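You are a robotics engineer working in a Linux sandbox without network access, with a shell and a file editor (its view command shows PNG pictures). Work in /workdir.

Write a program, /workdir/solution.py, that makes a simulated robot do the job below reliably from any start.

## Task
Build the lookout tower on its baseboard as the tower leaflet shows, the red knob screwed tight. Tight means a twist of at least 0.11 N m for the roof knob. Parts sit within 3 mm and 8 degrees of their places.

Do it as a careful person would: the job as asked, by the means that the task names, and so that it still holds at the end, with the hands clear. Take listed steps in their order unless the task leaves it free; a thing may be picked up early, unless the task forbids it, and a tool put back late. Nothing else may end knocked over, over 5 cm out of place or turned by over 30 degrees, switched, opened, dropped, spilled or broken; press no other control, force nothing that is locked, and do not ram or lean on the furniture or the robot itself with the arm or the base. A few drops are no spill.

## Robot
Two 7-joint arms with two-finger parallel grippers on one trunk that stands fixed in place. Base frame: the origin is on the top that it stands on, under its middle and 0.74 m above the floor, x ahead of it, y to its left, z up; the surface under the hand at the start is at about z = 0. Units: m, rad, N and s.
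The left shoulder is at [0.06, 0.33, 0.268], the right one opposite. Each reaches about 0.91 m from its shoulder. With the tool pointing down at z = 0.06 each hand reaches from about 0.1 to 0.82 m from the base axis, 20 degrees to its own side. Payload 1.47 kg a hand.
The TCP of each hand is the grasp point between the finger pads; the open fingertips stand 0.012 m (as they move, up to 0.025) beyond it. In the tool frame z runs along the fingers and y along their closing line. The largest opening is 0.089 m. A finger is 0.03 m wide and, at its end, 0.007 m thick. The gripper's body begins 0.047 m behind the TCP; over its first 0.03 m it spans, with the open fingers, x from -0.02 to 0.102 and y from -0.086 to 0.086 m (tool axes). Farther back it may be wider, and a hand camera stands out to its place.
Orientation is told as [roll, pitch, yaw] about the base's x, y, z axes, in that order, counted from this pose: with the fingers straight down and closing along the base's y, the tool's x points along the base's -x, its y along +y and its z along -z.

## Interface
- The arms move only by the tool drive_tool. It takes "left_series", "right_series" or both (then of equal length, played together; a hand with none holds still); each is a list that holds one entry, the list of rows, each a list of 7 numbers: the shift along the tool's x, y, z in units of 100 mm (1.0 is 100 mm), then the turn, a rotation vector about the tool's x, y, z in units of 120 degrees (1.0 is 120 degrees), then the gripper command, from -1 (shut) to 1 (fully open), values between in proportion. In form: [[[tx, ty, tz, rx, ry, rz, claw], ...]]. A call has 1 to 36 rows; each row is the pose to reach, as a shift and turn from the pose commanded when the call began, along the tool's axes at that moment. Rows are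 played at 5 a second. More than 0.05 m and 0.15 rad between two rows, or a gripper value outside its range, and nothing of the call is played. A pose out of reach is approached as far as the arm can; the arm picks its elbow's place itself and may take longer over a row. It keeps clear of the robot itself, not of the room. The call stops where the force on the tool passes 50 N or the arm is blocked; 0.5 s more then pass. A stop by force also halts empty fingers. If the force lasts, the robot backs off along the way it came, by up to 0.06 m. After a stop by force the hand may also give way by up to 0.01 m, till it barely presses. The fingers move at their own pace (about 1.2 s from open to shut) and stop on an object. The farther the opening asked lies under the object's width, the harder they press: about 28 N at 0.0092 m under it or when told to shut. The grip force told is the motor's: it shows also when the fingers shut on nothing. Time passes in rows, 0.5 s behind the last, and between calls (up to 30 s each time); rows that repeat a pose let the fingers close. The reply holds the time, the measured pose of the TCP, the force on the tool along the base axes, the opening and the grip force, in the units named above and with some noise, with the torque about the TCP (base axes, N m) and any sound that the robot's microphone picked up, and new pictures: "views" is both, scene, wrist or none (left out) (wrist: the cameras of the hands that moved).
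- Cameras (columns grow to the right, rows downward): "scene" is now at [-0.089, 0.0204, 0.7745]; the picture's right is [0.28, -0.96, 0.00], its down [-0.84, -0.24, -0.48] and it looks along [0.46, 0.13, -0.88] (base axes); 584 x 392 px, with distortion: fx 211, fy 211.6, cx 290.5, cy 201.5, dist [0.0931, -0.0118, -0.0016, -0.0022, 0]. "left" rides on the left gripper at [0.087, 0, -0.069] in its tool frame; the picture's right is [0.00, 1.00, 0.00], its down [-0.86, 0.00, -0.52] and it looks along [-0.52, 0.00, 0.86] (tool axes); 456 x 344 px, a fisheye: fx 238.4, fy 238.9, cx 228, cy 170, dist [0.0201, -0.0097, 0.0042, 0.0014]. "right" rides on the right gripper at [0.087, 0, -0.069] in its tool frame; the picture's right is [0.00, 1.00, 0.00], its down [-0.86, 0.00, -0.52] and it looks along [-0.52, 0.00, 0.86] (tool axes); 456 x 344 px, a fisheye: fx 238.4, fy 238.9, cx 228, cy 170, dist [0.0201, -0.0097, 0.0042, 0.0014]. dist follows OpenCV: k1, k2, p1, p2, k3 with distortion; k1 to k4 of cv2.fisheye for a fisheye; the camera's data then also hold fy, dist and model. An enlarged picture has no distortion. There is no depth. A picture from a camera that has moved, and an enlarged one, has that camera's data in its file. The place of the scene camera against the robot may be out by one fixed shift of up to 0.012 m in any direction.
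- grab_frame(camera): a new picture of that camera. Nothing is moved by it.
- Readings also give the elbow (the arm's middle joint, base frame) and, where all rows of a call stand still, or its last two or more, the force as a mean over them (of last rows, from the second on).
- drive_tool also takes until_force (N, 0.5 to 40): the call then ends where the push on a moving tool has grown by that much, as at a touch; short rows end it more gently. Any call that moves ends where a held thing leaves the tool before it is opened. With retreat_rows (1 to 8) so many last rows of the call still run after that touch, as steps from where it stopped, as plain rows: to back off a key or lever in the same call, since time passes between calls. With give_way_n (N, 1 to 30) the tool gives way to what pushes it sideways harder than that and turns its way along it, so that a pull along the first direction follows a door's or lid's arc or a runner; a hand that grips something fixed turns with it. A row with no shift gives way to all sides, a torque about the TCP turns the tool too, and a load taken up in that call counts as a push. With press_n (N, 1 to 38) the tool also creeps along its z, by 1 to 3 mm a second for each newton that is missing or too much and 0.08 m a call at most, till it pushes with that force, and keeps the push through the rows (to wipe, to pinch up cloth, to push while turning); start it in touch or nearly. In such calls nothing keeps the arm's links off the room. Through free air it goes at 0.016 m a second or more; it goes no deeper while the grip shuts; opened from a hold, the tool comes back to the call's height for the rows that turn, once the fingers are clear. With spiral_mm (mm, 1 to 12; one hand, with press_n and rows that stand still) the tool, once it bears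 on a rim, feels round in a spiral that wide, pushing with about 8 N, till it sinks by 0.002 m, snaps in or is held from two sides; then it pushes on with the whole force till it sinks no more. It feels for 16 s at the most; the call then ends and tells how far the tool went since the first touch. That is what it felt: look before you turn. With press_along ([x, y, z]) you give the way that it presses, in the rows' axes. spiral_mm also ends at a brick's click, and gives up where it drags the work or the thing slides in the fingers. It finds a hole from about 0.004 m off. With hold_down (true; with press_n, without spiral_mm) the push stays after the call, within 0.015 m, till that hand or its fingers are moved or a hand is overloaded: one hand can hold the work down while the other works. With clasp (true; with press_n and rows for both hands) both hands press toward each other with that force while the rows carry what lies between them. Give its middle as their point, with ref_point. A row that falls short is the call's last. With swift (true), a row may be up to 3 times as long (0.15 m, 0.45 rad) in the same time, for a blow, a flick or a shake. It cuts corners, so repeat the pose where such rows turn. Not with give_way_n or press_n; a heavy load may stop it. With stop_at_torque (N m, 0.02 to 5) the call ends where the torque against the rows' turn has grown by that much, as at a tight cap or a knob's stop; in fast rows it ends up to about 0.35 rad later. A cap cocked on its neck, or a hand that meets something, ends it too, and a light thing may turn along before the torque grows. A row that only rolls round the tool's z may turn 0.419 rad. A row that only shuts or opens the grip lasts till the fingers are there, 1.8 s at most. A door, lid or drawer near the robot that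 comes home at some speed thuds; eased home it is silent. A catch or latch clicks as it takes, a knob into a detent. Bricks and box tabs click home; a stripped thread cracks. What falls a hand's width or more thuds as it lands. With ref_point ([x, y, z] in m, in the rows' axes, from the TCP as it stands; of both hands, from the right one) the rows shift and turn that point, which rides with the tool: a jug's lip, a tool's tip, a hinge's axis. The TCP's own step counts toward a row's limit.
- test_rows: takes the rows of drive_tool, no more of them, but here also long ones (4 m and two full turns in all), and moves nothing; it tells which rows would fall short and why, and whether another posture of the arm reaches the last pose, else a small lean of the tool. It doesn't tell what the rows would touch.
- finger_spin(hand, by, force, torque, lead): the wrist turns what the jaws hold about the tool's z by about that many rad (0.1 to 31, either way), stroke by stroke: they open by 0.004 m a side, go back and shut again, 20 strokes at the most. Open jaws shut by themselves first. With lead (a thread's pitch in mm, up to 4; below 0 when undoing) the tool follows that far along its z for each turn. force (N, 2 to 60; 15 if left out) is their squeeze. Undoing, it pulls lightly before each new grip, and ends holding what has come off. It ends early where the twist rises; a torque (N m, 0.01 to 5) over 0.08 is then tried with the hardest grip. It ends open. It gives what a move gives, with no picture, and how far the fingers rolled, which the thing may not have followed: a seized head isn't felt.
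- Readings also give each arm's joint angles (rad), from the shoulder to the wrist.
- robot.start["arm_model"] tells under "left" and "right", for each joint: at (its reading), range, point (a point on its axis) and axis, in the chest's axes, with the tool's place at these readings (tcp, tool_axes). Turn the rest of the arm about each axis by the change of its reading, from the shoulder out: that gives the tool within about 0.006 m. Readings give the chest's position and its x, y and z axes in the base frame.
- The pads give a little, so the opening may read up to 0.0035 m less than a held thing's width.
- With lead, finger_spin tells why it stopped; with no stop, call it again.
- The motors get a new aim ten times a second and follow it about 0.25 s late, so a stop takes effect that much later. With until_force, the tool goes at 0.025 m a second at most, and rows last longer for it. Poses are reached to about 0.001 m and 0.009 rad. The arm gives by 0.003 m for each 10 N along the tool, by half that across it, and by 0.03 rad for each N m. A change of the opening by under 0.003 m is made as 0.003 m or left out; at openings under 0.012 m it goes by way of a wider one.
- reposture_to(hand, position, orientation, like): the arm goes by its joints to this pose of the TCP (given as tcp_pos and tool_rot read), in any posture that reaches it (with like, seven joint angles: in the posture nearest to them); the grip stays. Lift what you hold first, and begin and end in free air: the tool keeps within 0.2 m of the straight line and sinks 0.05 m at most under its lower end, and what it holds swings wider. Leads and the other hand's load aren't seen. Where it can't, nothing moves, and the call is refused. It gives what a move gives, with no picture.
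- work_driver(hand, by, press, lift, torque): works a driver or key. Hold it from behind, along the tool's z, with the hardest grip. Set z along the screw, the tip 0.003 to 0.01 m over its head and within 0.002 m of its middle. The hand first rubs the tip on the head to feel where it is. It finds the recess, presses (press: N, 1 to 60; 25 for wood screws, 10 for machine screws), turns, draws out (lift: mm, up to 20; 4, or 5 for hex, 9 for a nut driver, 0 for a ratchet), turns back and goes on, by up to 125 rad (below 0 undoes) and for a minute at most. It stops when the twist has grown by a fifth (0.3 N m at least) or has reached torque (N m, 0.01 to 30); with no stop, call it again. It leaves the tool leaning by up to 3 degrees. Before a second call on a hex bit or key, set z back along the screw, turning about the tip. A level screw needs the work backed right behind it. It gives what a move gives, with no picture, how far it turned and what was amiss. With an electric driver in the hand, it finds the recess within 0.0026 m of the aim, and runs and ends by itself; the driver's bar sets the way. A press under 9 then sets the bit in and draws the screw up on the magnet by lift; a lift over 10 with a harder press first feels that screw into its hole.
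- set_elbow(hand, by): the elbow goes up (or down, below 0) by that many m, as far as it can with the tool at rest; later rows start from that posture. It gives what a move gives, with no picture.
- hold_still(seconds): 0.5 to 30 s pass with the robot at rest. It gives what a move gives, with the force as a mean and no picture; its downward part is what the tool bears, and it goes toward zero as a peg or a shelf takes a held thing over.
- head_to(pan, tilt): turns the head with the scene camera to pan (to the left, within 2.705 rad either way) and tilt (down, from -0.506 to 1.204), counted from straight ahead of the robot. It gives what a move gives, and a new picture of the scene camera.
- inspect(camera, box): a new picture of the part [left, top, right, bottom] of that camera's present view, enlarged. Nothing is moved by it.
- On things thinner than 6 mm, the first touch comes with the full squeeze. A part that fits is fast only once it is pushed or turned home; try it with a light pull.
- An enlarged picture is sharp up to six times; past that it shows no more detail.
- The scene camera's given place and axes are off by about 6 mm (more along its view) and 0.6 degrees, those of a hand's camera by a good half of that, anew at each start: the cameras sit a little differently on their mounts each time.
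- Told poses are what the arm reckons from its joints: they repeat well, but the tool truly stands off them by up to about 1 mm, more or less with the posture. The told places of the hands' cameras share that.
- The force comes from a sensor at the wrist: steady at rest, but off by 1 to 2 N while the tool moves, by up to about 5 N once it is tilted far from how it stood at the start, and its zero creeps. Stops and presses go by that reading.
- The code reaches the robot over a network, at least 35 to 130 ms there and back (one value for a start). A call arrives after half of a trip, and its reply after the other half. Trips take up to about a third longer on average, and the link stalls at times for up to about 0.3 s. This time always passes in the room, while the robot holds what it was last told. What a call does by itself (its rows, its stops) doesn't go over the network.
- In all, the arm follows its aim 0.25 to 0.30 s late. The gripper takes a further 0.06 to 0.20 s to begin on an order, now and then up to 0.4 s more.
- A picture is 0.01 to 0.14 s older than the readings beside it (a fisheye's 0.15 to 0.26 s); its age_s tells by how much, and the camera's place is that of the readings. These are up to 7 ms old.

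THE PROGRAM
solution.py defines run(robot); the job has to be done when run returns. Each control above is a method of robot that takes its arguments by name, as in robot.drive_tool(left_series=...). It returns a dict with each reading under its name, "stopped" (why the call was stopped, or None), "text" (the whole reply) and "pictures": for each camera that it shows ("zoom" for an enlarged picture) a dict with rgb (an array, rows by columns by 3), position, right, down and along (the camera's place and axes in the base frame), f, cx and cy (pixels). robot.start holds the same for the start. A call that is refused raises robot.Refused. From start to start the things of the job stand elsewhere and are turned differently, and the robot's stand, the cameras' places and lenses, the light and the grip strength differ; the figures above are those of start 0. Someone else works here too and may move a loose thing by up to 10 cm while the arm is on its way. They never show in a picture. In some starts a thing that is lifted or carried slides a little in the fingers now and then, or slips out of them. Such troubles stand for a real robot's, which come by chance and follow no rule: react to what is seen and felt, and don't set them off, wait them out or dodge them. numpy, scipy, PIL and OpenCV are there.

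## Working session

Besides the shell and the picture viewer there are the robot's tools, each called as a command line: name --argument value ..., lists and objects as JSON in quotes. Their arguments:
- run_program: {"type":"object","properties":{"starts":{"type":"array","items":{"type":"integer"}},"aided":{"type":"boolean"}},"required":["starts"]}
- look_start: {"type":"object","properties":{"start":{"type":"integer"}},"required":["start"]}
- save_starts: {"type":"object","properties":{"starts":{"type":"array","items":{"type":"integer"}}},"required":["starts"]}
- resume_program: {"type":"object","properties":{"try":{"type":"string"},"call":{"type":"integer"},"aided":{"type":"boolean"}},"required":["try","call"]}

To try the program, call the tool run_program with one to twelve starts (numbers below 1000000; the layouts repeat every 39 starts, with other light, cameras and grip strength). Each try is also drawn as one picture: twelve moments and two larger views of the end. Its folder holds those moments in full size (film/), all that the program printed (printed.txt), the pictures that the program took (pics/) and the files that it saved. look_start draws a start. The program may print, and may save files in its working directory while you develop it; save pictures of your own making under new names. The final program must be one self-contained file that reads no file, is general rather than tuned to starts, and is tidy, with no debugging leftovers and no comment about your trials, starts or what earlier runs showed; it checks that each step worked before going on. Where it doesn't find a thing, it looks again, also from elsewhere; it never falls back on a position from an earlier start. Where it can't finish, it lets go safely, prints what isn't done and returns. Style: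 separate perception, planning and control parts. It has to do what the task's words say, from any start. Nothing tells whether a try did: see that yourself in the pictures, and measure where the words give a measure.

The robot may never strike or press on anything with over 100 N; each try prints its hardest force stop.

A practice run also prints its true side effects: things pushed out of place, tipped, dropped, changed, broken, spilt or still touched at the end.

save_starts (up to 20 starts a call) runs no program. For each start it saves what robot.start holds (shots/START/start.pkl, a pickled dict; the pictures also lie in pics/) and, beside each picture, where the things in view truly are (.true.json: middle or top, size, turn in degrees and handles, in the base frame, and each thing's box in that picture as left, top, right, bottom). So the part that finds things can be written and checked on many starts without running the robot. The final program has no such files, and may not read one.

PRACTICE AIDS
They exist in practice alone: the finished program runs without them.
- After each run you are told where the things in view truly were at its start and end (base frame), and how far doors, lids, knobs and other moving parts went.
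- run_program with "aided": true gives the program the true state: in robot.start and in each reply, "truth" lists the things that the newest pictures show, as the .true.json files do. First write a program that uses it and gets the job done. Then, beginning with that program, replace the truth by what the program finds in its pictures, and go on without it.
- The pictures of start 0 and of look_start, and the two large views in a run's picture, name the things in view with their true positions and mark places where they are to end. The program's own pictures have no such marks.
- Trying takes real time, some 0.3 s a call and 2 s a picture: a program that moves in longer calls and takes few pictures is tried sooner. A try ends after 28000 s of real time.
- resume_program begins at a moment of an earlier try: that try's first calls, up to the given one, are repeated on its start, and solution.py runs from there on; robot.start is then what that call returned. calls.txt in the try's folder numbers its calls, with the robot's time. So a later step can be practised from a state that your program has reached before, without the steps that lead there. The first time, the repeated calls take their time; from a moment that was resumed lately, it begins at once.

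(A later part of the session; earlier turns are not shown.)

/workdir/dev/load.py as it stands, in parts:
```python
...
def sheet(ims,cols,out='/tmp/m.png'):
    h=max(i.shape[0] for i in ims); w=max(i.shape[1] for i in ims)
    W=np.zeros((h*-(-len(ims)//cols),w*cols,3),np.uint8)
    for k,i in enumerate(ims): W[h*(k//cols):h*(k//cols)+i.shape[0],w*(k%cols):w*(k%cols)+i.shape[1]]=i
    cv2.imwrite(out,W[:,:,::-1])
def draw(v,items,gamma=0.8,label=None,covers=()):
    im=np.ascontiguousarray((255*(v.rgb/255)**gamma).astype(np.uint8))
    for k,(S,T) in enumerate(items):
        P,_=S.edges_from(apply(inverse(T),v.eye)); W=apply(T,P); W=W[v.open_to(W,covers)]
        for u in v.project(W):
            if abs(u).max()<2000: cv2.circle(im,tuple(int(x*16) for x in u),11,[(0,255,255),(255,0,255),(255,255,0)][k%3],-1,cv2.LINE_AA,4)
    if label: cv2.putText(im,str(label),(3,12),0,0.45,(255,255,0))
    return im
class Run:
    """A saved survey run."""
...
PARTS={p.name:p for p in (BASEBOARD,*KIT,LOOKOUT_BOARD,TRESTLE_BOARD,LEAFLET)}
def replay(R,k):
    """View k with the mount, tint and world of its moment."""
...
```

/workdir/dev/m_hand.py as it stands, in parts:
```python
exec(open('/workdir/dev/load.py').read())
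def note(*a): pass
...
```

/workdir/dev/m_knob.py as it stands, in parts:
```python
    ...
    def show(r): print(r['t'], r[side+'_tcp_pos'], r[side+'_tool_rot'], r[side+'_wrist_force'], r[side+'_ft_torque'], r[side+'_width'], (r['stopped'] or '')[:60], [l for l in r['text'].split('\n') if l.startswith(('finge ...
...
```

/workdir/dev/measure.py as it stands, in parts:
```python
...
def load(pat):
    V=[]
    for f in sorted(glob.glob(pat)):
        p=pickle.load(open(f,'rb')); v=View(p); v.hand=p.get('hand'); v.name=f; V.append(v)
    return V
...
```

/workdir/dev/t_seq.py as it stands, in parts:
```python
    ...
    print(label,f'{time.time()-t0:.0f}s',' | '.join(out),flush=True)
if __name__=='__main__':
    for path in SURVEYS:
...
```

```bash
cd /workdir && cat > dev/show.sh <<'E'
#!/bin/bash
# show.sh run from to : log lines between two call numbers
awk -v a=$2 -v b=$3 '{ if (match($0,/^ *[.#][0-9]+/)) { s=substr($0,RSTART,RLENGTH); gsub(/[^0-9]/,"",s); n=s+0 } if (n>=a && n<=b) print }' /workdir/runs/$1/log.txt | grep -v '   err' | sed -e 's/, /,/g' -e "s/'until_force'/uf/" | cut -c1-${4:-230}
E
chmod +x dev/show.sh; dev/show.sh 016_start20 122 172; echo; dev/show.sh 016_start2 157 166;  dev/show.sh 016_start2 208 246
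```

```text
#122 around brace frame 0.86
#122 around leg 0.94
#122 around ladder 0.81
#122 follow leg [0.48,-0.25,0.] 0.82
    .123 t=241.5 drive l n=11 {uf: 7} p=[0.2497,0.3249,0.127] r=[0.004,-0.524,2.323] F=[-0.3,0.1,0.9] T=[-0.03,-0.06,-0.02] w=0.0317 
#125 follow leg [-0.6,0.92,0.] 0.84
    .126 t=243.6 drive l n=1 {uf: 7} p=[0.2494,0.3258,0.127] r=[0.005,-0.522,2.306] F=[0.1,-0.1,0.4] T=[0.01,0.01,-0.01] w=0.0317 
    .127 t=246.0 drive l n=9 {uf: 4.5} p=[0.2489,0.3253,0.0955] r=[0.006,-0.524,2.306] F=[0.2,0.2,0.4] T=[-0.03,0.01,0.0] w=0.0317 
    .128 t=247.4 drive l n=1  p=[0.249,0.3253,0.0955] r=[0.004,-0.524,2.306] F=[0.2,0.2,0.5] T=[-0.01,0.0,0.0] w=0.0137 
#128 width 0.0137 0.014
    .129 t=255.2 drive l n=14 {uf: 15} p=[0.249,0.3257,0.2753] r=[0.004,-0.522,2.306] F=[0.2,0.3,0.1] T=[-0.03,0.04,0.01] w=0.0137 
#131 load 0.98 [-0.8,-0.24,-0.67] [-0.12,0.62,0.07]
    .132 t=258.1 repos l n=0  p=[0.239,0.095,0.2872] r=[-0.002,-0.525,2.555] F=[0.4,0.4,0.2] T=[-0.05,0.04,0.03] w=0.0137 
    .135 t=266.0 drive l n=12 {uf: 7} p=[0.2392,0.0949,0.1386] r=[0.005,-0.532,2.552] F=[0.1,0.3,0.2] T=[-0.03,0.01,0.01] w=0.0137 
    .136 t=266.8 drive l n=1 {uf: 7} p=[0.2395,0.0951,0.1378] r=[0.005,-0.532,2.552] F=[0.4,0.2,0.4] T=[-0.03,0.02,0.01] w=0.0137 
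#138 load 0.49 [-4.59,-2.01,-4.04] [0.33,-11.99,-0.15]
#138 tower [0.02,0.01,0.01] 0.07192 0.85
    .139 t=269.7 drive l n=3 {uf: 7} p=[0.2394,0.0917,0.1221] r=[0.007,-0.325,2.552] F=[0.3,0.1,0.1] T=[0.0,0.04,0.01] w=0.0137 
#141 load 0.43 [5.94,1.2,-3.65] [0.07,23.9,-0.04]
#141 tower [-0.02,0.4,0.01] -0.07543 0.84
    .142 t=272.2 drive l n=1 {uf: 7} p=[0.2394,0.0919,0.122] r=[0.007,-0.326,2.552] F=[0.2,0.1,0.2] T=[0.0,0.03,0.0] w=0.0137 
    .143 t=274.6 drive l n=14 {uf: 4.5} p=[0.2395,0.0926,0.108] r=[0.007,-0.328,2.552] F=[0.0,0.3,1.1] T=[0.03,0.04,0.0] w=0.0137 stopped in row 9 (left hand): the force on the tool changed by as much as was asked; the commanded p
    .144 t=275.8 drive l n=7 {uf: 4.5} p=[0.2397,0.0924,0.108] r=[0.007,-0.326,2.552] F=[0.2,0.2,0.7] T=[0.01,0.01,0.0] w=0.0137 stopped in row 3 (left hand): the force on the tool changed by as much as was asked; the commanded po
#144 short leg 3 5.5 [-0.26,-0.09]
    .145 t=277.9 drive l n=8 {'press_n': 10,'press_along': [0.3202562767710943,-0.006631262451378364,0.947307734343501]} p=[0.2411,0.0912,0.108] r=[0.007,-0.325,2.554] F=[-0.3,1.3,9.8] T=[0.11,0.05,0.0] w=0.0137 
    .146 t=278.7 drive l n=1  p=[0.2398,0.0921,0.108] r=[0.007,-0.327,2.552] F=[0.5,-0.2,0.8] T=[0.03,0.0,-0.01] w=0.0137 
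    .147 t=279.8 drive l n=7 {uf: 4.5} p=[0.24,0.092,0.108] r=[0.007,-0.327,2.552] F=[0.3,0.1,0.7] T=[0.04,0.04,-0.01] w=0.0137 stopped in row 3 (left hand): the force on the tool changed by as much as was asked; the commanded pos
    .148 t=280.9 drive l n=7 {uf: 4.5} p=[0.2401,0.0919,0.1079] r=[0.007,-0.327,2.552] F=[0.2,0.1,0.4] T=[0.02,0.01,0.0] w=0.0137 stopped in row 3 (left hand): the force on the tool changed by as much as was asked; the commanded p
#148 short leg 3 5.4 [0.14,-0.59]
    .149 t=298.1 drive l n=8 {'press_n': 10,'press_along': [0.3212034474289377,-0.006629017360491596,0.9469870123125238],'spiral_mm': 3.5} p=[0.2414,0.093,0.1062] r=[0.019,-0.321,2.562] F=[-3.0,-2.2,9.4] T=[-0.16,0.25,0.01] w=0.01
    .150 t=298.9 drive l n=1  p=[0.2415,0.0949,0.1064] r=[0.012,-0.317,2.55] F=[1.0,-2.0,0.6] T=[-0.14,-0.05,0.0] w=0.0137 
    .151 t=300.0 drive l n=6 {uf: 4.5} p=[0.2419,0.0949,0.1061] r=[0.009,-0.321,2.552] F=[0.4,-0.9,0.7] T=[-0.04,0.0,0.0] w=0.0137 stopped in row 2 (left hand): the force on the tool changed by as much as was asked; the commanded 
    .152 t=301.1 drive l n=6 {uf: 4.5} p=[0.2418,0.0948,0.1061] r=[0.009,-0.321,2.553] F=[0.6,-0.7,0.5] T=[-0.05,-0.04,-0.01] w=0.0137 stopped in row 3 (left hand): the force on the tool changed by as much as was asked; the comman
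#152 short leg 3 3.6 [1.84,2.31]
    .153 t=302.5 drive l n=1  p=[0.2415,0.0961,0.1061] r=[0.009,-0.321,2.553] F=[0.1,0.0,0.2] T=[0.02,0.01,-0.01] w=0.0415 
    .154 t=310.3 drive l n=15 {uf: 15} p=[0.2414,0.0958,0.286] r=[0.009,-0.319,2.553] F=[0.0,-0.1,0.2] T=[0.02,0.0,-0.02] w=0.0415 
    .155 t=311.8 repos l n=0  p=[0.3494,0.0396,0.2665] r=[0.0,-0.154,3.142] F=[0.3,-0.5,0.1] T=[0.07,0.04,-0.02] w=0.0415 
    .158 t=315.1 repos l n=0  p=[0.2432,-0.0491,0.2669] r=[-0.002,-0.15,1.395] F=[0.1,-0.2,0.2] T=[0.03,0.04,-0.02] w=0.0415 
    .161 t=320.4 repos l n=0  p=[0.243,0.1276,0.2666] r=[0.002,-0.148,-1.396] F=[-0.3,-0.8,0.1] T=[0.13,-0.05,0.01] w=0.0415 
#163 tower [-0.11,0.45,-0.04] 0.05589 0.74
#163 seat leg 3 [-2.12,-3.87,-1.38] 0.2 0.3
#163 seat leg 2 [0.01,-0.15,0.24] 0.1 0.96
#163 seat leg 1 [0.08,-0.07,0.23] 0.1 0.94
    .164 t=324.9 repos l n=0  p=[0.25,0.176,0.2416] r=[0.0,-0.104,-1.747] F=[-0.3,-0.5,-0.2] T=[0.08,-0.05,-0.01] w=0.0415 
    .167 t=328.8 repos l n=0  p=[0.2964,0.0473,0.2418] r=[0.002,-0.101,2.445] F=[-0.1,-0.2,0.1] T=[0.02,0.0,-0.01] w=0.0415 
    .170 t=331.6 repos l n=0  p=[0.1437,0.1236,0.2571] r=[-0.002,0.0,1.391] F=[-0.2,-0.6,0.3] T=[0.09,-0.03,0.0] w=0.0415 
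#172 review [0.24,0.1,0.02] []
#172 transfer leg 3 leg at [0.248 0.09  0.079] tilt 0 left 0deg/42/0.1>0deg/42/0.2

#158 load 0.95 [-0.61,0.15,-0.09] [0.04,0.64,-0.02]
    .159 t=315.6 repos l n=0  p=[0.2302,0.0155,0.2879] r=[0.004,-0.522,3.036] F=[0.4,0.7,-0.1] T=[-0.09,0.06,0.04] w=0.014 
    .162 t=323.4 drive l n=12 {uf: 7} p=[0.2306,0.0161,0.1393] r=[0.002,-0.534,3.037] F=[0.7,0.2,0.2] T=[-0.04,0.07,0.02] w=0.014 
    .163 t=324.2 drive l n=1 {uf: 7} p=[0.2305,0.016,0.1382] r=[0.002,-0.534,3.037] F=[0.3,0.6,0.1] T=[-0.09,0.03,0.04] w=0.014 
#165 load 0.48 [-3.09,0.69,-3.78] [-0.14,24.11,0.13]
#165 tower [-0.61,-0.68,0.01] 0.09378 0.89
    .166 t=327.7 drive l n=5 {uf: 7} p=[0.2311,0.0154,0.1223] r=[0.005,-0.913,3.032] F=[0.6,0.6,0.0] T=[-0.06,0.05,0.07] w=0.014 stopped in row 5 (left hand): the force on the tool changed by as much as was asked; the commanded po
#166 TROUBLE leg 4 the hand met something
    .208 t=405.3 drive l n=9 {uf: 4.5} p=[0.2421,0.2991,0.0963] r=[0.0,-0.264,2.882] F=[0.2,0.6,-0.1] T=[-0.09,0.03,0.01] w=0.0416 
    .209 t=406.8 drive l n=1  p=[0.2421,0.2991,0.0962] r=[0.001,-0.264,2.882] F=[0.0,0.5,0.0] T=[-0.08,0.0,0.01] w=0.0135 
#209 width 0.0135 0.014
    .210 t=414.6 drive l n=15 {uf: 15} p=[0.2411,0.2987,0.2761] r=[0.001,-0.264,2.882] F=[0.0,0.5,-0.5] T=[-0.07,0.02,0.0] w=0.0135 
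#212 load 0.98 [-0.37,0.31,-0.14] [-0.05,0.23,0.01]
    .213 t=417.8 repos l n=0  p=[0.2253,0.013,0.2888] r=[0.002,-0.262,1.466] F=[0.0,0.4,0.0] T=[-0.07,-0.01,-0.02] w=0.0135 
#215 around baseboard 0.89
    .216 t=425.7 drive l n=12 {uf: 7} p=[0.2261,0.0127,0.141] r=[0.002,-0.271,1.47] F=[0.2,0.6,0.0] T=[-0.1,0.01,0.0] w=0.0135 
    .217 t=426.5 drive l n=1 {uf: 7} p=[0.2261,0.0129,0.14] r=[0.002,-0.271,1.47] F=[0.2,0.7,0.0] T=[-0.1,0.02,-0.01] w=0.0135 
#219 load 0.87 [-0.44,-0.14,-0.31] [0.06,0.18,-0.02]
#219 tower [-0.05,0.54,0.01] -0.2749 0.91
    .220 t=428.8 drive l n=1 {uf: 7} p=[0.2261,0.013,0.1276] r=[0.002,-0.271,1.47] F=[0.2,0.8,-0.1] T=[-0.12,0.02,0.0] w=0.0135 
#222 load 0.7 [6.89,0.03,-4.52] [0.17,-9.19,-0.03]
#222 tower [-0.04,-0.34,0.01] 0.06686 0.89
    .223 t=431.6 drive l n=2 {uf: 7} p=[0.2272,0.0212,0.1243] r=[0.004,-0.112,1.464] F=[0.0,0.5,-0.7] T=[-0.07,-0.01,-0.01] w=0.0135 
    .224 t=432.8 drive l n=14 {uf: 4.5} p=[0.2268,0.0209,0.1225] r=[0.003,-0.115,1.464] F=[0.1,0.6,-0.4] T=[-0.07,0.01,-0.01] w=0.0135 stopped in row 3 (left hand): the force on the tool changed by as much as was asked; the comman
    .225 t=433.9 drive l n=13 {uf: 4.5} p=[0.2269,0.0206,0.1225] r=[0.001,-0.113,1.464] F=[0.0,0.7,0.2] T=[-0.11,-0.01,-0.02] w=0.0135 stopped in row 3 (left hand): the force on the tool changed by as much as was asked; the comman
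#225 short leg 4 17.6 [0.17,-0.]
    .226 t=436.1 drive l n=8 {'press_n': 10,'press_along': [0.1127596706562612,-0.0009936221251453936,0.9936217939379972]} p=[0.2273,0.0192,0.1225] r=[0.003,-0.107,1.464] F=[-1.2,1.5,9.9] T=[-0.05,0.04,-0.02] w=0.0135 
    .227 t=436.8 drive l n=1  p=[0.2269,0.0209,0.1224] r=[0.004,-0.109,1.464] F=[-0.2,0.1,2.3] T=[-0.17,-0.06,-0.02] w=0.0135 
    .228 t=437.9 drive l n=13 {uf: 4.5} p=[0.2268,0.0208,0.1223] r=[0.005,-0.112,1.464] F=[-0.5,1.1,0.8] T=[-0.07,-0.01,-0.01] w=0.0135 stopped in row 2 (left hand): the force on the tool changed by as much as was asked; the comma
    .229 t=439.0 drive l n=13 {uf: 4.5} p=[0.2269,0.0205,0.1223] r=[0.005,-0.11,1.464] F=[-0.4,0.8,0.0] T=[-0.07,-0.02,-0.02] w=0.0135 stopped in row 3 (left hand): the force on the tool changed by as much as was asked; the comman
#229 short leg 4 17.4 [0.17,-0.1]
    .230 t=445.5 drive l n=8 {'press_n': 10,'press_along': [0.1097783008371748,-0.004969759782390656,0.9939436735313566],'spiral_mm': 3.5} p=[0.2284,0.0232,0.1119] r=[0.012,-0.11,1.457] F=[-0.2,0.3,0.0] T=[-0.08,-0.02,-0.03] w=0.0
    .231 t=446.6 drive l n=8 {uf: 4.5} p=[0.2284,0.023,0.1116] r=[0.014,-0.11,1.459] F=[-0.2,0.0,-0.5] T=[-0.05,-0.01,-0.02] w=0.0135 stopped in row 3 (left hand): the force on the tool changed by as much as was asked; the command
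    .232 t=447.7 drive l n=8 {uf: 4.5} p=[0.2284,0.0229,0.1115] r=[0.014,-0.11,1.459] F=[-0.1,0.1,-0.3] T=[-0.04,0.02,-0.02] w=0.0135 stopped in row 3 (left hand): the force on the tool changed by as much as was asked; the command
#232 short leg 4 6.6 [1.67,2.3]
    .233 t=449.9 drive l n=8 {'press_n': 10,'press_along': [0.10977830083717481,-0.013914930806593048,0.9938586918500792]} p=[0.2283,0.0209,0.1074] r=[0.016,-0.104,1.456] F=[-2.9,0.0,9.2] T=[0.01,0.15,-0.04] w=0.0135 
    .234 t=450.7 drive l n=1  p=[0.2278,0.0216,0.1076] r=[0.011,-0.105,1.459] F=[0.1,-2.0,0.8] T=[-0.16,-0.01,-0.02] w=0.0135 
    .235 t=451.8 drive l n=6 {uf: 4.5} p=[0.2276,0.022,0.1076] r=[0.009,-0.103,1.457] F=[1.1,-1.1,-0.4] T=[-0.14,-0.09,-0.01] w=0.0135 stopped in row 3 (left hand): the force on the tool changed by as much as was asked; the comman
    .236 t=452.9 drive l n=6 {uf: 4.5} p=[0.2277,0.0221,0.1076] r=[0.01,-0.103,1.456] F=[0.1,0.2,0.7] T=[-0.13,-0.03,-0.01] w=0.0135 stopped in row 3 (left hand): the force on the tool changed by as much as was asked; the commande
#236 short leg 4 2.7 [0.97,1.5]
    .237 t=455.1 drive l n=8 {'press_n': 10,'press_along': [0.10281797541510754,-0.009946836097083751,0.9946504533670091]} p=[0.2277,0.0211,0.1075] r=[0.01,-0.104,1.464] F=[-1.4,0.5,10.5] T=[-0.05,0.04,-0.01] w=0.0135 
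    .238 t=455.9 drive l n=1  p=[0.2277,0.0227,0.1073] r=[0.01,-0.106,1.462] F=[0.5,-1.2,-0.1] T=[-0.2,0.05,-0.01] w=0.0135 
    .239 t=456.9 drive l n=6 {uf: 4.5} p=[0.2277,0.0225,0.1073] r=[0.012,-0.108,1.462] F=[0.0,0.1,0.4] T=[-0.13,0.01,-0.02] w=0.0135 stopped in row 2 (left hand): the force on the tool changed by as much as was asked; the commande
    .240 t=458.0 drive l n=6 {uf: 4.5} p=[0.2277,0.0223,0.1072] r=[0.012,-0.108,1.462] F=[0.0,0.0,0.2] T=[-0.12,0.03,-0.01] w=0.0135 stopped in row 3 (left hand): the force on the tool changed by as much as was asked; the commande
#240 short leg 4 2.3 [0.97,1.7]
    .241 t=475.1 drive l n=8 {'press_n': 10,'press_along': [0.10779017041000744,-0.01192979767805117,0.9941020868554407],'spiral_mm': 3.5} p=[0.2262,0.0241,0.1057] r=[0.019,-0.108,1.433] F=[-5.2,0.2,9.1] T=[-0.07,0.32,0.0] w=0.013
    .242 t=475.9 drive l n=1  p=[0.2265,0.0249,0.1057] r=[0.017,-0.109,1.433] F=[-2.9,-1.0,1.8] T=[-0.19,0.2,-0.02] w=0.0135 
    .243 t=477.0 drive l n=5 {uf: 4.5} p=[0.2265,0.0252,0.1057] r=[0.021,-0.107,1.431] F=[-1.1,-1.0,0.2] T=[-0.15,0.13,-0.02] w=0.0135 stopped in row 3 (left hand): the force on the tool changed by as much as was asked; the comman
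#243 short leg 4 0.8 [-0.23,4.6]
    .244 t=478.2 drive l n=1  p=[0.2276,0.0256,0.1053] r=[0.012,-0.107,1.433] F=[0.1,0.5,0.0] T=[-0.08,0.0,-0.01] w=0.0416 
    .245 t=486.2 drive l n=16 {uf: 15} p=[0.2262,0.0255,0.2853] r=[0.01,-0.107,1.433] F=[0.1,0.3,-0.3] T=[-0.04,0.01,-0.02] w=0.0416 
```

```bash
cd /workdir && cat > dev/v_at.py <<'E'
exec(open('/workdir/dev/load.py').read())
import re
def view_at(R,call):
    """index of the view taken by call number `call`"""
    lines=open(R.path+'/calls.txt').read().split('\n')
    k=-1
    for l in lines:
        m=re.match(r'\s*(\d+)',l)
        if m and 'inspect' in l:
            k+=1
            if int(m.group(1))>=call: return k
def pic(R,k,raw=False):
    r,v=replay(R,k)
    items=[] if raw else [(t.part.shape,t.place) for t in R.world.parts]
    if r['load'] and not raw: items.append((PARTS[r['load'][0]].shape,r['tool']@r['load'][1]))
    return draw(v,items,label=f'{os.path.basename(R.path)} v{k}')
if __name__=='__main__':
    ims=[]
    for a in sys.argv[1:]:
        name,*calls=a.split(':'); R=Run('/workdir/runs/'+name)
        for c in calls: ims.append(pic(R,view_at(R,int(c.rstrip('r'))),c.endswith('r')))
    sheet(ims,min(3,len(ims)))
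E
head -5 runs/016_start20/calls.txt | cut -c1-200; python3 dev/v_at.py 016_start20:134:138:141 016_start2:165:219:222
```

```text
1 3.1 s reposture_to
2 5.2 s reposture_to
3 6.3 s hold_still
4 6.3 s inspect
5 11.6 s reposture_to
```

View /tmp/m.png

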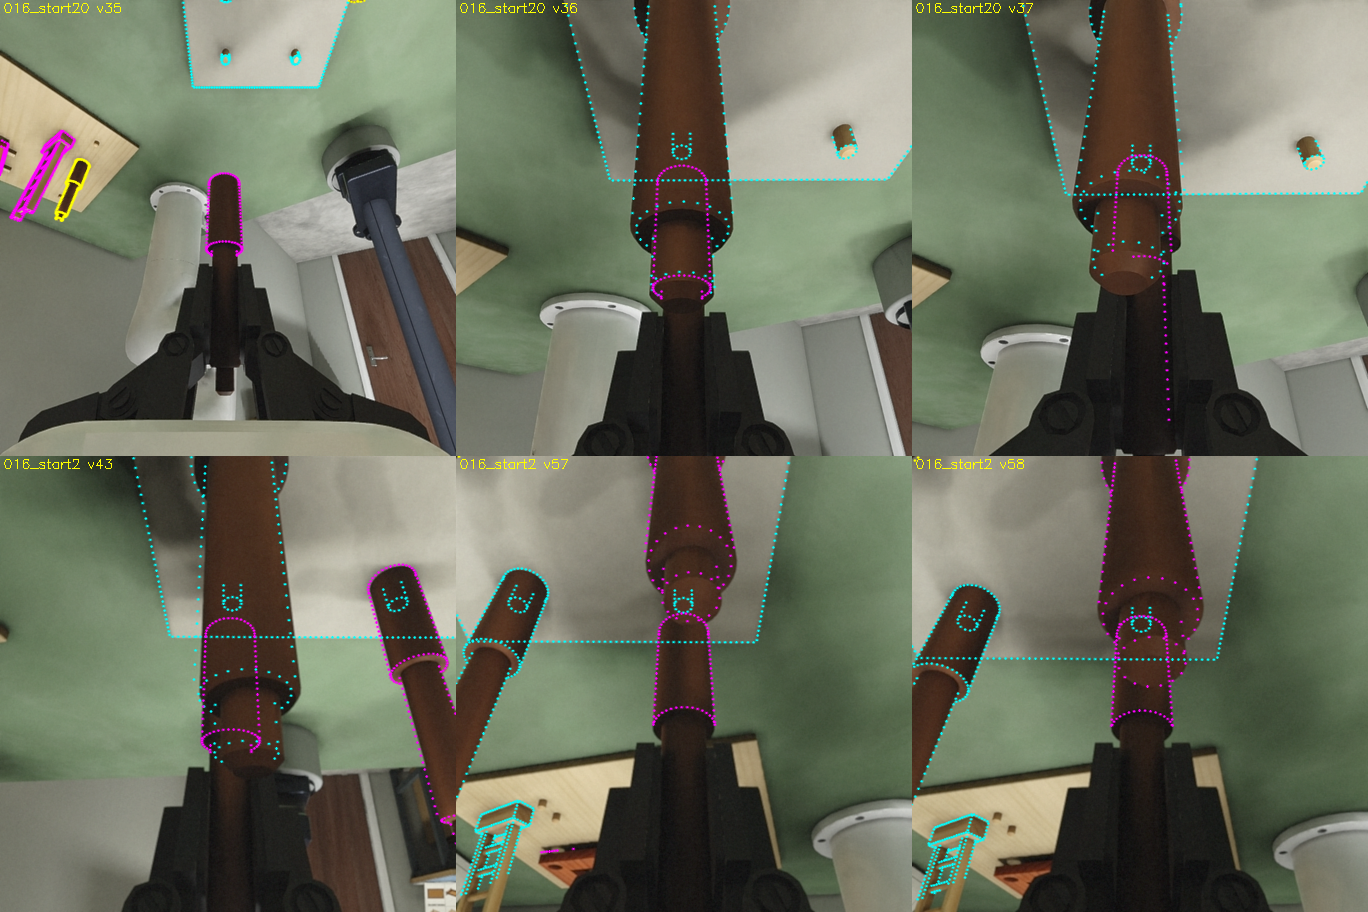

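```bash
cd /workdir && cat dev/p20_view.py dev/p25_find.py
```

```text
# ======================================================================================
# Perception
# ======================================================================================

# Bounds of View.tint, counted from the tint of the table as the same camera sees it.
COLOURS = {
    'table': ((-0.12, -0.20, -4), (0.08, 0.25, 3)),
    'grey': ((0.09, 0.06, -1.2), (0.30, 0.36, 3)),
    'wood': ((0.19, -0.20, -1.2), (0.44, 0.11, 3)),
    'pine': ((0.19, -0.55, -3), (0.62, 0.10, 3)),
    'brown': ((0.38, -0.28, -4), (0.88, 0.25, -0.1)),
    'rust': ((0.68, -0.60, -3), (1.20, -0.12, 3)),
    'orange': ((0.32, -0.80, -3), (0.72, -0.26, 3)),
    'green': ((-1.2, -0.80, -4), (-0.10, 0.15, 3)),
    'red': ((0.85, -0.12, -3), (2.50, 0.45, 3)),
}


class Camera:
    """What is learnt about one camera while the program runs."""

    def __init__(self):
        self.mount = np.eye(4)
        self.table_tint = None


class View:
    """One picture with its camera's data, and the known things that stand in its way."""

    def __init__(self, picture, device, covers=()):
        self.rgb = picture['rgb']
        axes = np.column_stack([picture['right'], picture['down'], picture['along']])
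        self.told = pose(picture['position'], Rotation.from_matrix(axes).as_matrix())
        self.focal = np.array([picture['f'], picture.get('fy', picture['f'])])
        self.centre = np.array([picture['cx'], picture['cy']], float)
        self.model, self.dist = picture.get('model'), picture.get('dist')
        self.device = device
        self.covers = list(covers)

    @property
    def camera(self):
        return self.told @ self.device.mount

    @property
    def eye(self):
        return self.camera[:3, 3]

    def smooth(self):
        return cv2.GaussianBlur(self.rgb.astype(np.float32), (0, 0), 0.7)

    def tint(self):
        """Per pixel: red and blue against green as logarithms, and the logarithm of the brightness."""
        logs = np.log(cv2.GaussianBlur(self.rgb.astype(np.float32), (0, 0), 1.2) + 3)
        return np.dstack([logs[..., 0] - logs[..., 1], logs[..., 2] - logs[..., 1], logs.mean(2)])

    def project(self, points):
        local = apply(inverse(self.camera), points)
        flat, depth = local[..., :2], local[..., 2:]
        if self.model == 'fisheye':
            radius = np.maximum(np.linalg.norm(flat, axis=-1, keepdims=True), 1e-12)
            angle = np.arctan2(radius, depth)
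            flat = flat / radius * angle * np.polyval([*self.dist[::-1], 1], angle ** 2)
        else:
            flat = flat / np.maximum(depth, 1e-4)
        if self.model == 'radial':
            k1, k2, p1, p2, k3 = self.dist
            square = np.minimum((flat ** 2).sum(-1, keepdims=True), 4.0)
            x, y = flat[..., :1], flat[..., 1:]
            skew = np.concatenate([2 * p1 * x * y + p2 * (square + 2 * x * x),
                                   p1 * (square + 2 * y * y) + 2 * p2 * x * y], -1)
            flat = flat * np.polyval([k3, k2, k1, 1], square) + np.clip(skew, -0.05, 0.05)
        return flat * self.focal + self.centre

    def rays(self, pixels):
        """Directions of sight through these pixels, in the base frame."""
        flat = ((np.asarray(pixels, float) - self.centre) / self.focal).reshape(-1, 1, 2)
        if self.model == 'fisheye':
            flat = cv2.fisheye.undistortPoints(flat, np.eye(3), np.asarray(self.dist, float))
        elif self.model == 'radial':
            flat = cv2.undistortPoints(flat, np.eye(3), np.asarray(self.dist, float))
        flat = flat.reshape(-1, 2)
        return unit(np.column_stack([flat, np.ones(len(flat))])) @ self.camera[:3, :3].T

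    def on_level(self, pixels, height):
        rays = self.rays(pixels)
        return self.eye + rays * ((height - self.eye[2]) / np.minimum(rays[:, 2], -1e-3))[:, None]

    def inside(self, pixels, border=3):
        height, width = self.rgb.shape[:2]
        return ((pixels[..., 0] >= border) & (pixels[..., 0] <= width - 1 - border)
                & (pixels[..., 1] >= border) & (pixels[..., 1] <= height - 1 - border))

    def open_to(self, points, covers=()):
        """Which points no known thing (such as the hand's own fingers) hides."""
        free = np.ones(len(points), bool)
        for shape, place, margin in [*self.covers, *covers]:
            back = inverse(place)
            free &= ~shape.hides(apply(back, self.eye), apply(back, points), margin)
        return free

    def sample(self, pixels, image=None):
        image = self.smooth if image is None else image
        flat = pixels.reshape(-1, 2).astype(np.float32)
        padded = np.zeros((-(-len(flat) // 1024) * 1024 or 1024, 2), np.float32)
        padded[:len(flat)] = flat
        values = cv2.remap(image, padded.reshape(-1, 1024, 2), None, cv2.INTER_LINEAR,
                           borderMode=cv2.BORDER_REPLICATE)
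        return values.reshape(len(padded), -1)[:len(flat)].reshape(pixels.shape[:-1] + image.shape[2:])

    def silhouette(self, shape, place):
        """The pixels that a shape takes up."""
        mask = np.zeros(self.rgb.shape[:2], np.uint8)
        for piece in shape.pieces:
            local = apply(inverse(self.camera) @ place, piece)
            ahead = local[:, 2] > 0.01
            front, back = local[ahead][:, None], local[~ahead][None]
            cut = front + (back - front) * ((front[..., 2:] - 0.01) / (front[..., 2:] - back[..., 2:]))
            points = np.vstack([local[ahead], cut.reshape(-1, 3)])
            if len(points):
                pixels = np.clip(self.project(apply(self.camera, points)), -30000, 30000)
                cv2.fillConvexPoly(mask, cv2.convexHull(np.round(pixels).astype(np.int32)), 1)
        return mask > 0

    def masked(self, covers):
        """The pixels that the robot and the given things take up."""
        mask = np.zeros(self.rgb.shape[:2], bool)
        for shape, place, _ in [*self.covers, *covers]:
            mask |= self.silhouette(shape, place)
        return ndimage.binary_dilation(mask, iterations=2)

    def shows(self, colour):
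        """The pixels of that colour."""
        low, high = COLOURS[colour]
        tint = self.tint - self.device.table_tint
        return np.all((tint >= low) & (tint <= high), axis=2)

    def edges(self):
        """Per pixel: how clearly an edge runs through it, and the direction across that edge."""
        dx, dy = (cv2.Sobel(self.smooth, cv2.CV_32F, *order, scale=0.25) for order in ((1, 0), (0, 1)))
        xx, yy, xy = (cv2.GaussianBlur((a * b).sum(2), (0, 0), 0.6) for a, b in ((dx, dx), (dy, dy), (dx, dy)))
        angle = 0.5 * np.arctan2(2 * xy, xx - yy)
        contrast = np.sqrt(np.hypot(xx - yy, 2 * xy)) / (np.linalg.norm(self.smooth, axis=2) + 60)
        grid = np.dstack(np.meshgrid(*map(np.arange, contrast.shape[::-1]))).astype(np.float32)
        across = np.dstack([np.cos(angle), np.sin(angle)])
        crest = np.all([contrast >= cv2.remap(contrast, grid + k * across, None, cv2.INTER_LINEAR) for k in (-1, 1)], 0)
        return np.sqrt(np.clip((contrast - 0.03) / 0.12, 0, 1)) * crest, angle

    def scale_at(self, point):
        """Pixels a metre at that point."""
        return self.focal[0] / np.linalg.norm(point - self.eye)


class EdgeSearch:
    """The steps of colour that one view shows across a shape's expected edges."""

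    PEAKS = 4

    def __init__(self, view, shape, place, reach, covers=()):
        self.view, self.camera = view, view.camera
        points, tangents = shape.edges_from(apply(inverse(place), view.eye))
        world = apply(place, points)
        pixels = view.project(world)
        usable = view.inside(pixels) & view.open_to(world, covers)
        self.share = usable.mean() if len(usable) else 0.0
        self.points, self.world, pixels = points[usable], world[usable], pixels[usable]
        motion = np.stack([view.project(self.world + 1e-4 * axis) - pixels for axis in np.eye(3)], 2) / 1e-4
        along = unit(np.einsum('nij,nj->ni', motion, tangents[usable] @ place[:3, :3].T))
        normals = along[:, ::-1] * [1, -1]
        self.slopes = np.einsum('ni,nij->nj', normals, motion)
        self.scale = view.scale_at(apply(place, shape.middle))
        span = int(np.clip(reach * self.scale, 3, 45)) + 2
        offsets = np.arange(-span, span + 1.0)
        across = pixels[:, None] + offsets[:, None] * normals[:, None]
        profile = sum(view.sample(across + k * along[:, None]) for k in (-1.5, 0, 1.5)) / 3
        step = np.linalg.norm(profile[:, 2:] - profile[:, :-2], axis=2)
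        before, middle, after = step[:, :-2], step[:, 1:-1], step[:, 2:]
        contrast = middle / (np.linalg.norm(profile[:, 2:-2], axis=2) + 60)
        contrast[(middle < before) | (middle <= after)] = 0
        exact = offsets[2:-2] + 0.5 * (before - after) / np.minimum(before - 2 * middle + after, -1e-6)
        best = np.argsort(-contrast, axis=1)[:, :self.PEAKS]
        self.offsets = np.take_along_axis(exact, best, 1)
        self.strengths = np.clip((np.take_along_axis(contrast, best, 1) - 0.02) / 0.12, 0, 1)

    def misses(self, place, blur):
        """For each edge point: how many pixels its step of colour lies off, and how much to trust that."""
        seen_as = self.camera @ inverse(self.view.camera) @ place
        travel = np.einsum('ij,ij->i', apply(seen_as, self.points) - self.world, self.slopes)
        misses = self.offsets - travel[:, None]
        trust = self.strengths * np.exp(-0.5 * (misses / max(blur * self.scale, 0.8)) ** 2)
        best = trust.argmax(1)[:, None]
        return np.take_along_axis(misses, best, 1)[:, 0], np.take_along_axis(trust, best, 1)[:, 0]

    def rates(self, place, centre):
        """How each point's pixel follows a shift of the shape and a turn about centre."""
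        return np.hstack([self.slopes, np.cross(apply(place, self.points) - centre, self.slopes)])

    def noise(self, blur):
        return max(2.0, blur * self.scale)


def nudged(place, step, centre):
    rotation = turn(step[3:])
    return pose(centre + step[:3] - rotation @ centre, rotation) @ place


def spread(shift_mm, turn_deg):
    """How far a pose may be off: three shifts and three turns."""
    return np.concatenate([np.broadcast_to(shift_mm, 3) * MM, np.radians(np.broadcast_to(turn_deg, 3))])


COARSE = tuple(np.array([3, 2, 1.3, 0.8, 0.5]) * MM)
FINE = tuple(np.array([1.2, 0.7, 0.4, 0.25]) * MM)
FREE = spread(10, 10)


def fit(shape, place, views, blurs=COARSE, doubt=FREE, axes=np.eye(3), covers=(), pivot=None):
    """Moves the shape until its edges lie on those in the views. `doubt` is in the given axes."""
    start, pivot = place, shape.middle if pivot is None else pivot
    to_axes = np.kron(np.eye(2), axes.T) / doubt[:, None]
    stiffness = to_axes.T @ to_axes
    for blur in blurs:
        searches = [EdgeSearch(view, shape, place, 2.5 * blur, covers) for view in views]
        for _ in range(4):
            centre = apply(place, pivot)
            drift = np.concatenate([centre - apply(start, pivot), turn_vector(place @ inverse(start))])
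            matrix, pull = stiffness.copy(), -stiffness @ drift
            for search in searches:
                misses, trust = search.misses(place, blur)
                rates = search.rates(place, centre)
                weighted = rates.T * trust / search.noise(blur) ** 2
                matrix += weighted @ rates
                pull += weighted @ misses
            place = nudged(place, np.linalg.solve(matrix, pull), centre)
    return place


def in_sight(shape, place, views, covers=()):
    """Whether the views hold enough of the shape to tell if it is there."""
    return sum(EdgeSearch(view, shape, place, 0.0, covers).share for view in views) > 0.25


def support(shape, place, views, covers=(), blur=0.6 * MM):
    """The share of the shape's visible edges that the views bear out."""
    searches = [EdgeSearch(view, shape, place, 3 * blur, covers) for view in views]
    if sum(search.share for search in searches) < 0.15:
        return 0.0
    return float(np.concatenate([np.sqrt(search.misses(place, blur)[1]) for search in searches]).mean())


def calibrate(device, shape, place, views, blurs=COARSE + FINE[2:]):
    """Finds how a hand's camera truly sits, together with the pose of a shape that lies flat on the table."""
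    stiffness = np.concatenate([spread((20, 20, 0.5), (0.15, 0.15, 10)), spread(5, 0.5)]) ** -2.0
    for blur in blurs:
        searches = [EdgeSearch(view, shape, place, 2.5 * blur) for view in views]
        for _ in range(4):
            drift = np.concatenate([[0, 0, place[2, 3]], turn_vector(turn_onto(EZ, place[:3, 2])),
                                    device.mount[:3, 3], turn_vector(device.mount)])
            matrix, pull = np.diag(stiffness), -stiffness * drift
            for search in searches:
                misses, trust = search.misses(place, blur)
                camera = search.view.camera
                own = -search.rates(place, camera[:3, 3]) @ np.kron(np.eye(2), camera[:3, :3])
                rates = np.hstack([search.rates(place, place[:3, 3]), own])
                weighted = rates.T * trust / search.noise(blur) ** 2
                matrix += weighted @ rates
                pull += weighted @ misses
            step = np.linalg.solve(matrix, pull)
            place = nudged(place, step[:6], place[:3, 3])
            device.mount = device.mount @ pose(step[6:9], turn(step[9:]))
    return place



def table_points(xs, ys, height=0.0):
    x, y = np.meshgrid(xs, ys, indexing='ij')
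    return np.stack([x, y, np.full_like(x, height)], -1)


def learn_table_tint(view):
    """Notes how the green table looks to this camera: the commonest greenish tint on the table's plane."""
    pixels = view.project(table_points(np.arange(0.0, 0.48, 0.01), np.arange(-0.42, 0.52, 0.01)))
    tints = view.sample(pixels[view.inside(pixels)], view.tint)
    greenish = tints[(tints[:, 0] < -0.04) & (tints[:, 1] < -0.12) & (tints[:, 2] > np.log(25))]
    if len(greenish) < 50:
        return False
    near = np.linalg.norm(greenish[::3, None, :2] - greenish[None, :, :2], axis=2) < 0.06
    view.device.table_tint = np.median(greenish[near[near.sum(1).argmax()]], 0)
    return True


def guess_wall(view):
    """About the y of the table's left edge, where a wall rises, from a view of the whole table."""
    ys = np.arange(-0.9, 0.9, 0.004)
    pixels = view.project(table_points(np.arange(-0.06, 0.5, 0.004), ys))
    tints = view.sample(pixels, view.tint) - view.device.table_tint
    green = view.inside(pixels) & (tints[..., 0] < 0.09) & (np.abs(tints[..., 1]) < 0.2) & (tints[..., 2] > -1.3)
    columns = ndimage.uniform_filter1d(green.sum(0).astype(float), 3)
    width, band = int(round(World.TABLE_WIDTH / 0.004)), 8
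    kernel = np.concatenate([-np.ones(band), np.ones(band), np.zeros(width - 2 * band), np.ones(band), -np.ones(band)])
    right = ys[np.correlate(np.minimum(columns, 25), kernel, 'valid').argmax() + band] - 0.002
    return right + World.TABLE_WIDTH
```

```bash
cd /workdir && dev/show.sh 016_start2 377 410 200; dev/show.sh 016_start2 424 431 200; dev/show.sh 016_start2 484 504 200;  python3 dev/v_at.py 016_start2:384:394:402:427:484:493
```

```text
#377 transfer knob knob at [ 0.192 -0.416  0.022] tilt 82 right 38deg/54/0.7>39deg/54/0.4 REST[ 0.27 -0.47]
    .378 t=741.7 drive r n=1  p=[0.1398,-0.5289,0.2342] r=[-0.002,-0.148,0.351] F=[-0.1,-0.4,0.0] T=[0.06,-0.01,0.0] w=0.0532 
    .379 t=745.3 repos r n=0  p=[0.192,-0.416,0.3004] r=[-0.002,-0.665,-2.445] F=[-0.4,-0.1,-0.2] T=[0.01,-0.04,0.01] w=0.0532 
#381 follow knob [0.89,1.16,-0.] 0.9
    .382 t=756.4 drive r n=19 {uf: 7} p=[0.1925,-0.4153,0.0728] r=[-0.002,-0.667,-2.44] F=[-0.3,0.1,0.0] T=[0.0,-0.05,0.01] w=0.0532 
#384 follow knob [-0.69,-0.82,-0.02] 0.93
    .385 t=758.3 drive r n=1 {uf: 7} p=[0.1924,-0.4163,0.0727] r=[-0.002,-0.665,-2.44] F=[-0.1,0.0,-0.2] T=[-0.02,0.0,0.0] w=0.0532 
    .386 t=760.7 drive r n=9 {uf: 4.5} p=[0.1919,-0.416,0.0404] r=[-0.004,-0.666,-2.439] F=[-0.3,-0.1,0.1] T=[0.02,-0.05,0.01] w=0.0532 
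    .387 t=762.3 drive r n=1  p=[0.1924,-0.4162,0.0404] r=[-0.002,-0.665,-2.447] F=[-0.3,-0.3,0.0] T=[0.03,-0.04,0.0] w=0.0251 
#387 width 0.0251 0.026
    .388 t=773.3 drive r n=22 {uf: 15} p=[0.1921,-0.4163,0.3007] r=[-0.002,-0.665,-2.447] F=[-0.2,-0.1,0.1] T=[0.03,-0.04,-0.01] w=0.0251 
#390 load 0.97 [-0.11,-0.24,-0.02] [0.09,0.26,0.15]
    .391 t=775.9 repos r n=0  p=[0.26,-0.461,0.2201] r=[0.003,-0.675,2.613] F=[0.0,-0.5,0.0] T=[0.05,0.0,-0.04] w=0.0251 
    .394 t=784.1 drive r n=12 {uf: 7} p=[0.2605,-0.4614,0.0641] r=[-0.004,-0.688,2.62] F=[-0.2,-0.1,0.0] T=[0.01,-0.02,-0.02] w=0.0251 
#396 load 0.97 [0.19,-0.04,-0.04] [0.07,-0.02,0.13]
    .397 t=786.1 drive r n=1 {uf: 7} p=[0.2604,-0.4612,0.0555] r=[-0.004,-0.688,2.62] F=[-0.3,-0.4,0.1] T=[0.04,-0.04,-0.06] w=0.0251 
    .398 t=788.9 drive r n=12 {uf: 4.5} p=[0.2604,-0.4611,0.0398] r=[-0.004,-0.688,2.62] F=[0.0,-0.1,0.4] T=[0.02,0.0,-0.02] w=0.0251 stopped in row 11 (right hand): the force on the tool changed by a
#398 put down [0.3,0.33,0.12]
    .399 t=790.3 drive r n=1  p=[0.2604,-0.4611,0.0398] r=[-0.004,-0.688,2.62] F=[-0.2,-0.1,-0.1] T=[0.02,-0.01,-0.02] w=0.0543 
    .400 t=798.1 drive r n=14 {uf: 15} p=[0.2597,-0.4611,0.2196] r=[-0.004,-0.688,2.62] F=[-0.4,0.0,-0.2] T=[0.03,-0.02,-0.03] w=0.0543 
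    .401 t=799.5 repos r n=0  p=[0.3484,-0.4931,0.2451] r=[-0.002,-0.156,2.791] F=[-0.3,0.0,0.1] T=[0.01,-0.06,-0.01] w=0.0543 
    .404 t=802.8 repos r n=0  p=[0.276,-0.3679,0.2443] r=[-0.002,-0.149,-1.745] F=[-0.3,-0.2,0.0] T=[0.04,-0.06,0.0] w=0.0543 
    .407 t=807.7 repos r n=0  p=[0.2125,-0.5428,0.2452] r=[-0.003,-0.15,1.045] F=[-0.1,-0.4,0.0] T=[0.06,-0.03,0.0] w=0.0543 
#409 transfer knob knob at [ 0.26  -0.46   0.022] tilt 82 right 15deg/54/1.2>80deg/54/2.0 REST[ 0.38 -0.38]
    .410 t=825.9 drive r n=1  p=[0.2127,-0.5426,0.2452] r=[-0.003,-0.149,1.047] F=[-0.1,-0.2,0.0] T=[0.04,-0.02,0.0] w=0.0543 
    .424 t=854.8 repos r n=0  p=[0.3856,-0.3619,0.209] r=[0.0,1.398,1.307] F=[-0.4,0.0,0.0] T=[0.0,-0.04,0.05] w=0.0259 
    .427 t=862.9 drive r n=13 {uf: 7} p=[0.3851,-0.3617,0.054] r=[-0.049,1.396,1.257] F=[-0.1,0.1,0.0] T=[0.01,-0.03,0.02] w=0.0259 
#429 load 0.9 [0.13,-0.28,0.03] [0.,0.08,0.02]
    .430 t=865.5 drive r n=1 {uf: 7} p=[0.3848,-0.3622,0.0493] r=[-0.049,1.398,1.257] F=[-0.3,0.1,0.1] T=[0.02,-0.04,0.04] w=0.0259 stopped in row 1 (right hand): the force on the tool changed by as m
#430 TROUBLE knob the hand met something
    .431 t=872.5 drive r n=12 {uf: 15} p=[0.3844,-0.3619,0.2094] r=[-0.047,1.396,1.258] F=[-0.3,0.2,-0.1] T=[-0.02,-0.03,0.05] w=0.0259 
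#485 load 0.94 [1.02,-0.04,-0.8] [-0.01,0.66,-0.01]
    .486 t=991.0 drive r n=1 {uf: 7} p=[0.3436,-0.4447,0.0512] r=[0.0,0.989,1.311] F=[-0.3,0.0,0.3] T=[0.05,-0.05,0.03] w=0.0257 
    .487 t=993.5 drive r n=12 {uf: 4.5} p=[0.3435,-0.4452,0.037] r=[0.0,0.988,1.311] F=[0.1,0.2,0.3] T=[0.01,-0.02,0.01] w=0.0257 stopped in row 10 (right hand): the force on the tool changed by as mu
#487 put down [-0.35,-0.06,1.85]
    .488 t=994.9 drive r n=1  p=[0.3435,-0.4452,0.037] r=[0.0,0.988,1.311] F=[0.0,0.1,0.2] T=[0.01,-0.02,0.01] w=0.0543 
    .489 t=1002.7 drive r n=14 {uf: 15} p=[0.344,-0.4453,0.217] r=[-0.002,0.988,1.311] F=[0.0,-0.1,0.2] T=[0.03,-0.02,0.0] w=0.0543 
#489 transfer knob knob at [ 0.34  -0.461  0.026] tilt 0 right 0deg/54/0.2>0deg/54/0.0
    .490 t=1003.6 drive r n=1  p=[0.344,-0.4454,0.217] r=[0.0,0.988,1.311] F=[-0.1,-0.1,0.0] T=[0.02,-0.02,0.0] w=0.0543 
    .491 t=1007.0 repos r n=0  p=[0.3163,-0.4464,0.2461] r=[0.434,-0.262,2.946] F=[0.0,-0.2,-0.3] T=[0.01,0.0,-0.01] w=0.0543 
    .492 t=1010.4 repos r n=0  p=[0.34,-0.4608,0.2235] r=[-0.003,-0.002,-1.569] F=[0.1,-0.2,-0.2] T=[0.04,0.0,0.0] w=0.0543 
#494 follow knob [-2.53,-4.76,-0.] 0.94
#494 TROUBLE knob the knob is not where it was
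    .495 t=1012.4 drive r n=1  p=[0.3402,-0.4607,0.2236] r=[-0.003,-0.002,-1.571] F=[0.0,-0.2,-0.3] T=[0.04,-0.01,0.0] w=0.0543 
    .496 t=1013.5 repos r n=0  p=[0.339,-0.4658,0.2712] r=[0.0,-0.002,-1.745] F=[0.1,-0.4,0.1] T=[0.06,0.0,-0.01] w=0.0543 
    .499 t=1018.0 repos r n=0  p=[0.2654,-0.5478,0.2314] r=[0.003,-0.103,1.745] F=[-0.3,-0.1,0.0] T=[0.03,-0.04,-0.01] w=0.0543 
    .502 t=1021.2 repos r n=0  p=[0.4135,-0.5494,0.231] r=[0.002,-0.1,-3.141] F=[0.2,-0.4,-0.1] T=[0.06,0.01,-0.01] w=0.0543 
#504 review [0.34,-0.46,0.02] []
#504 transfer knob knob at [ 0.338 -0.465  0.026] tilt 0 right 0deg/54/0.2>0deg/54/0.0
```

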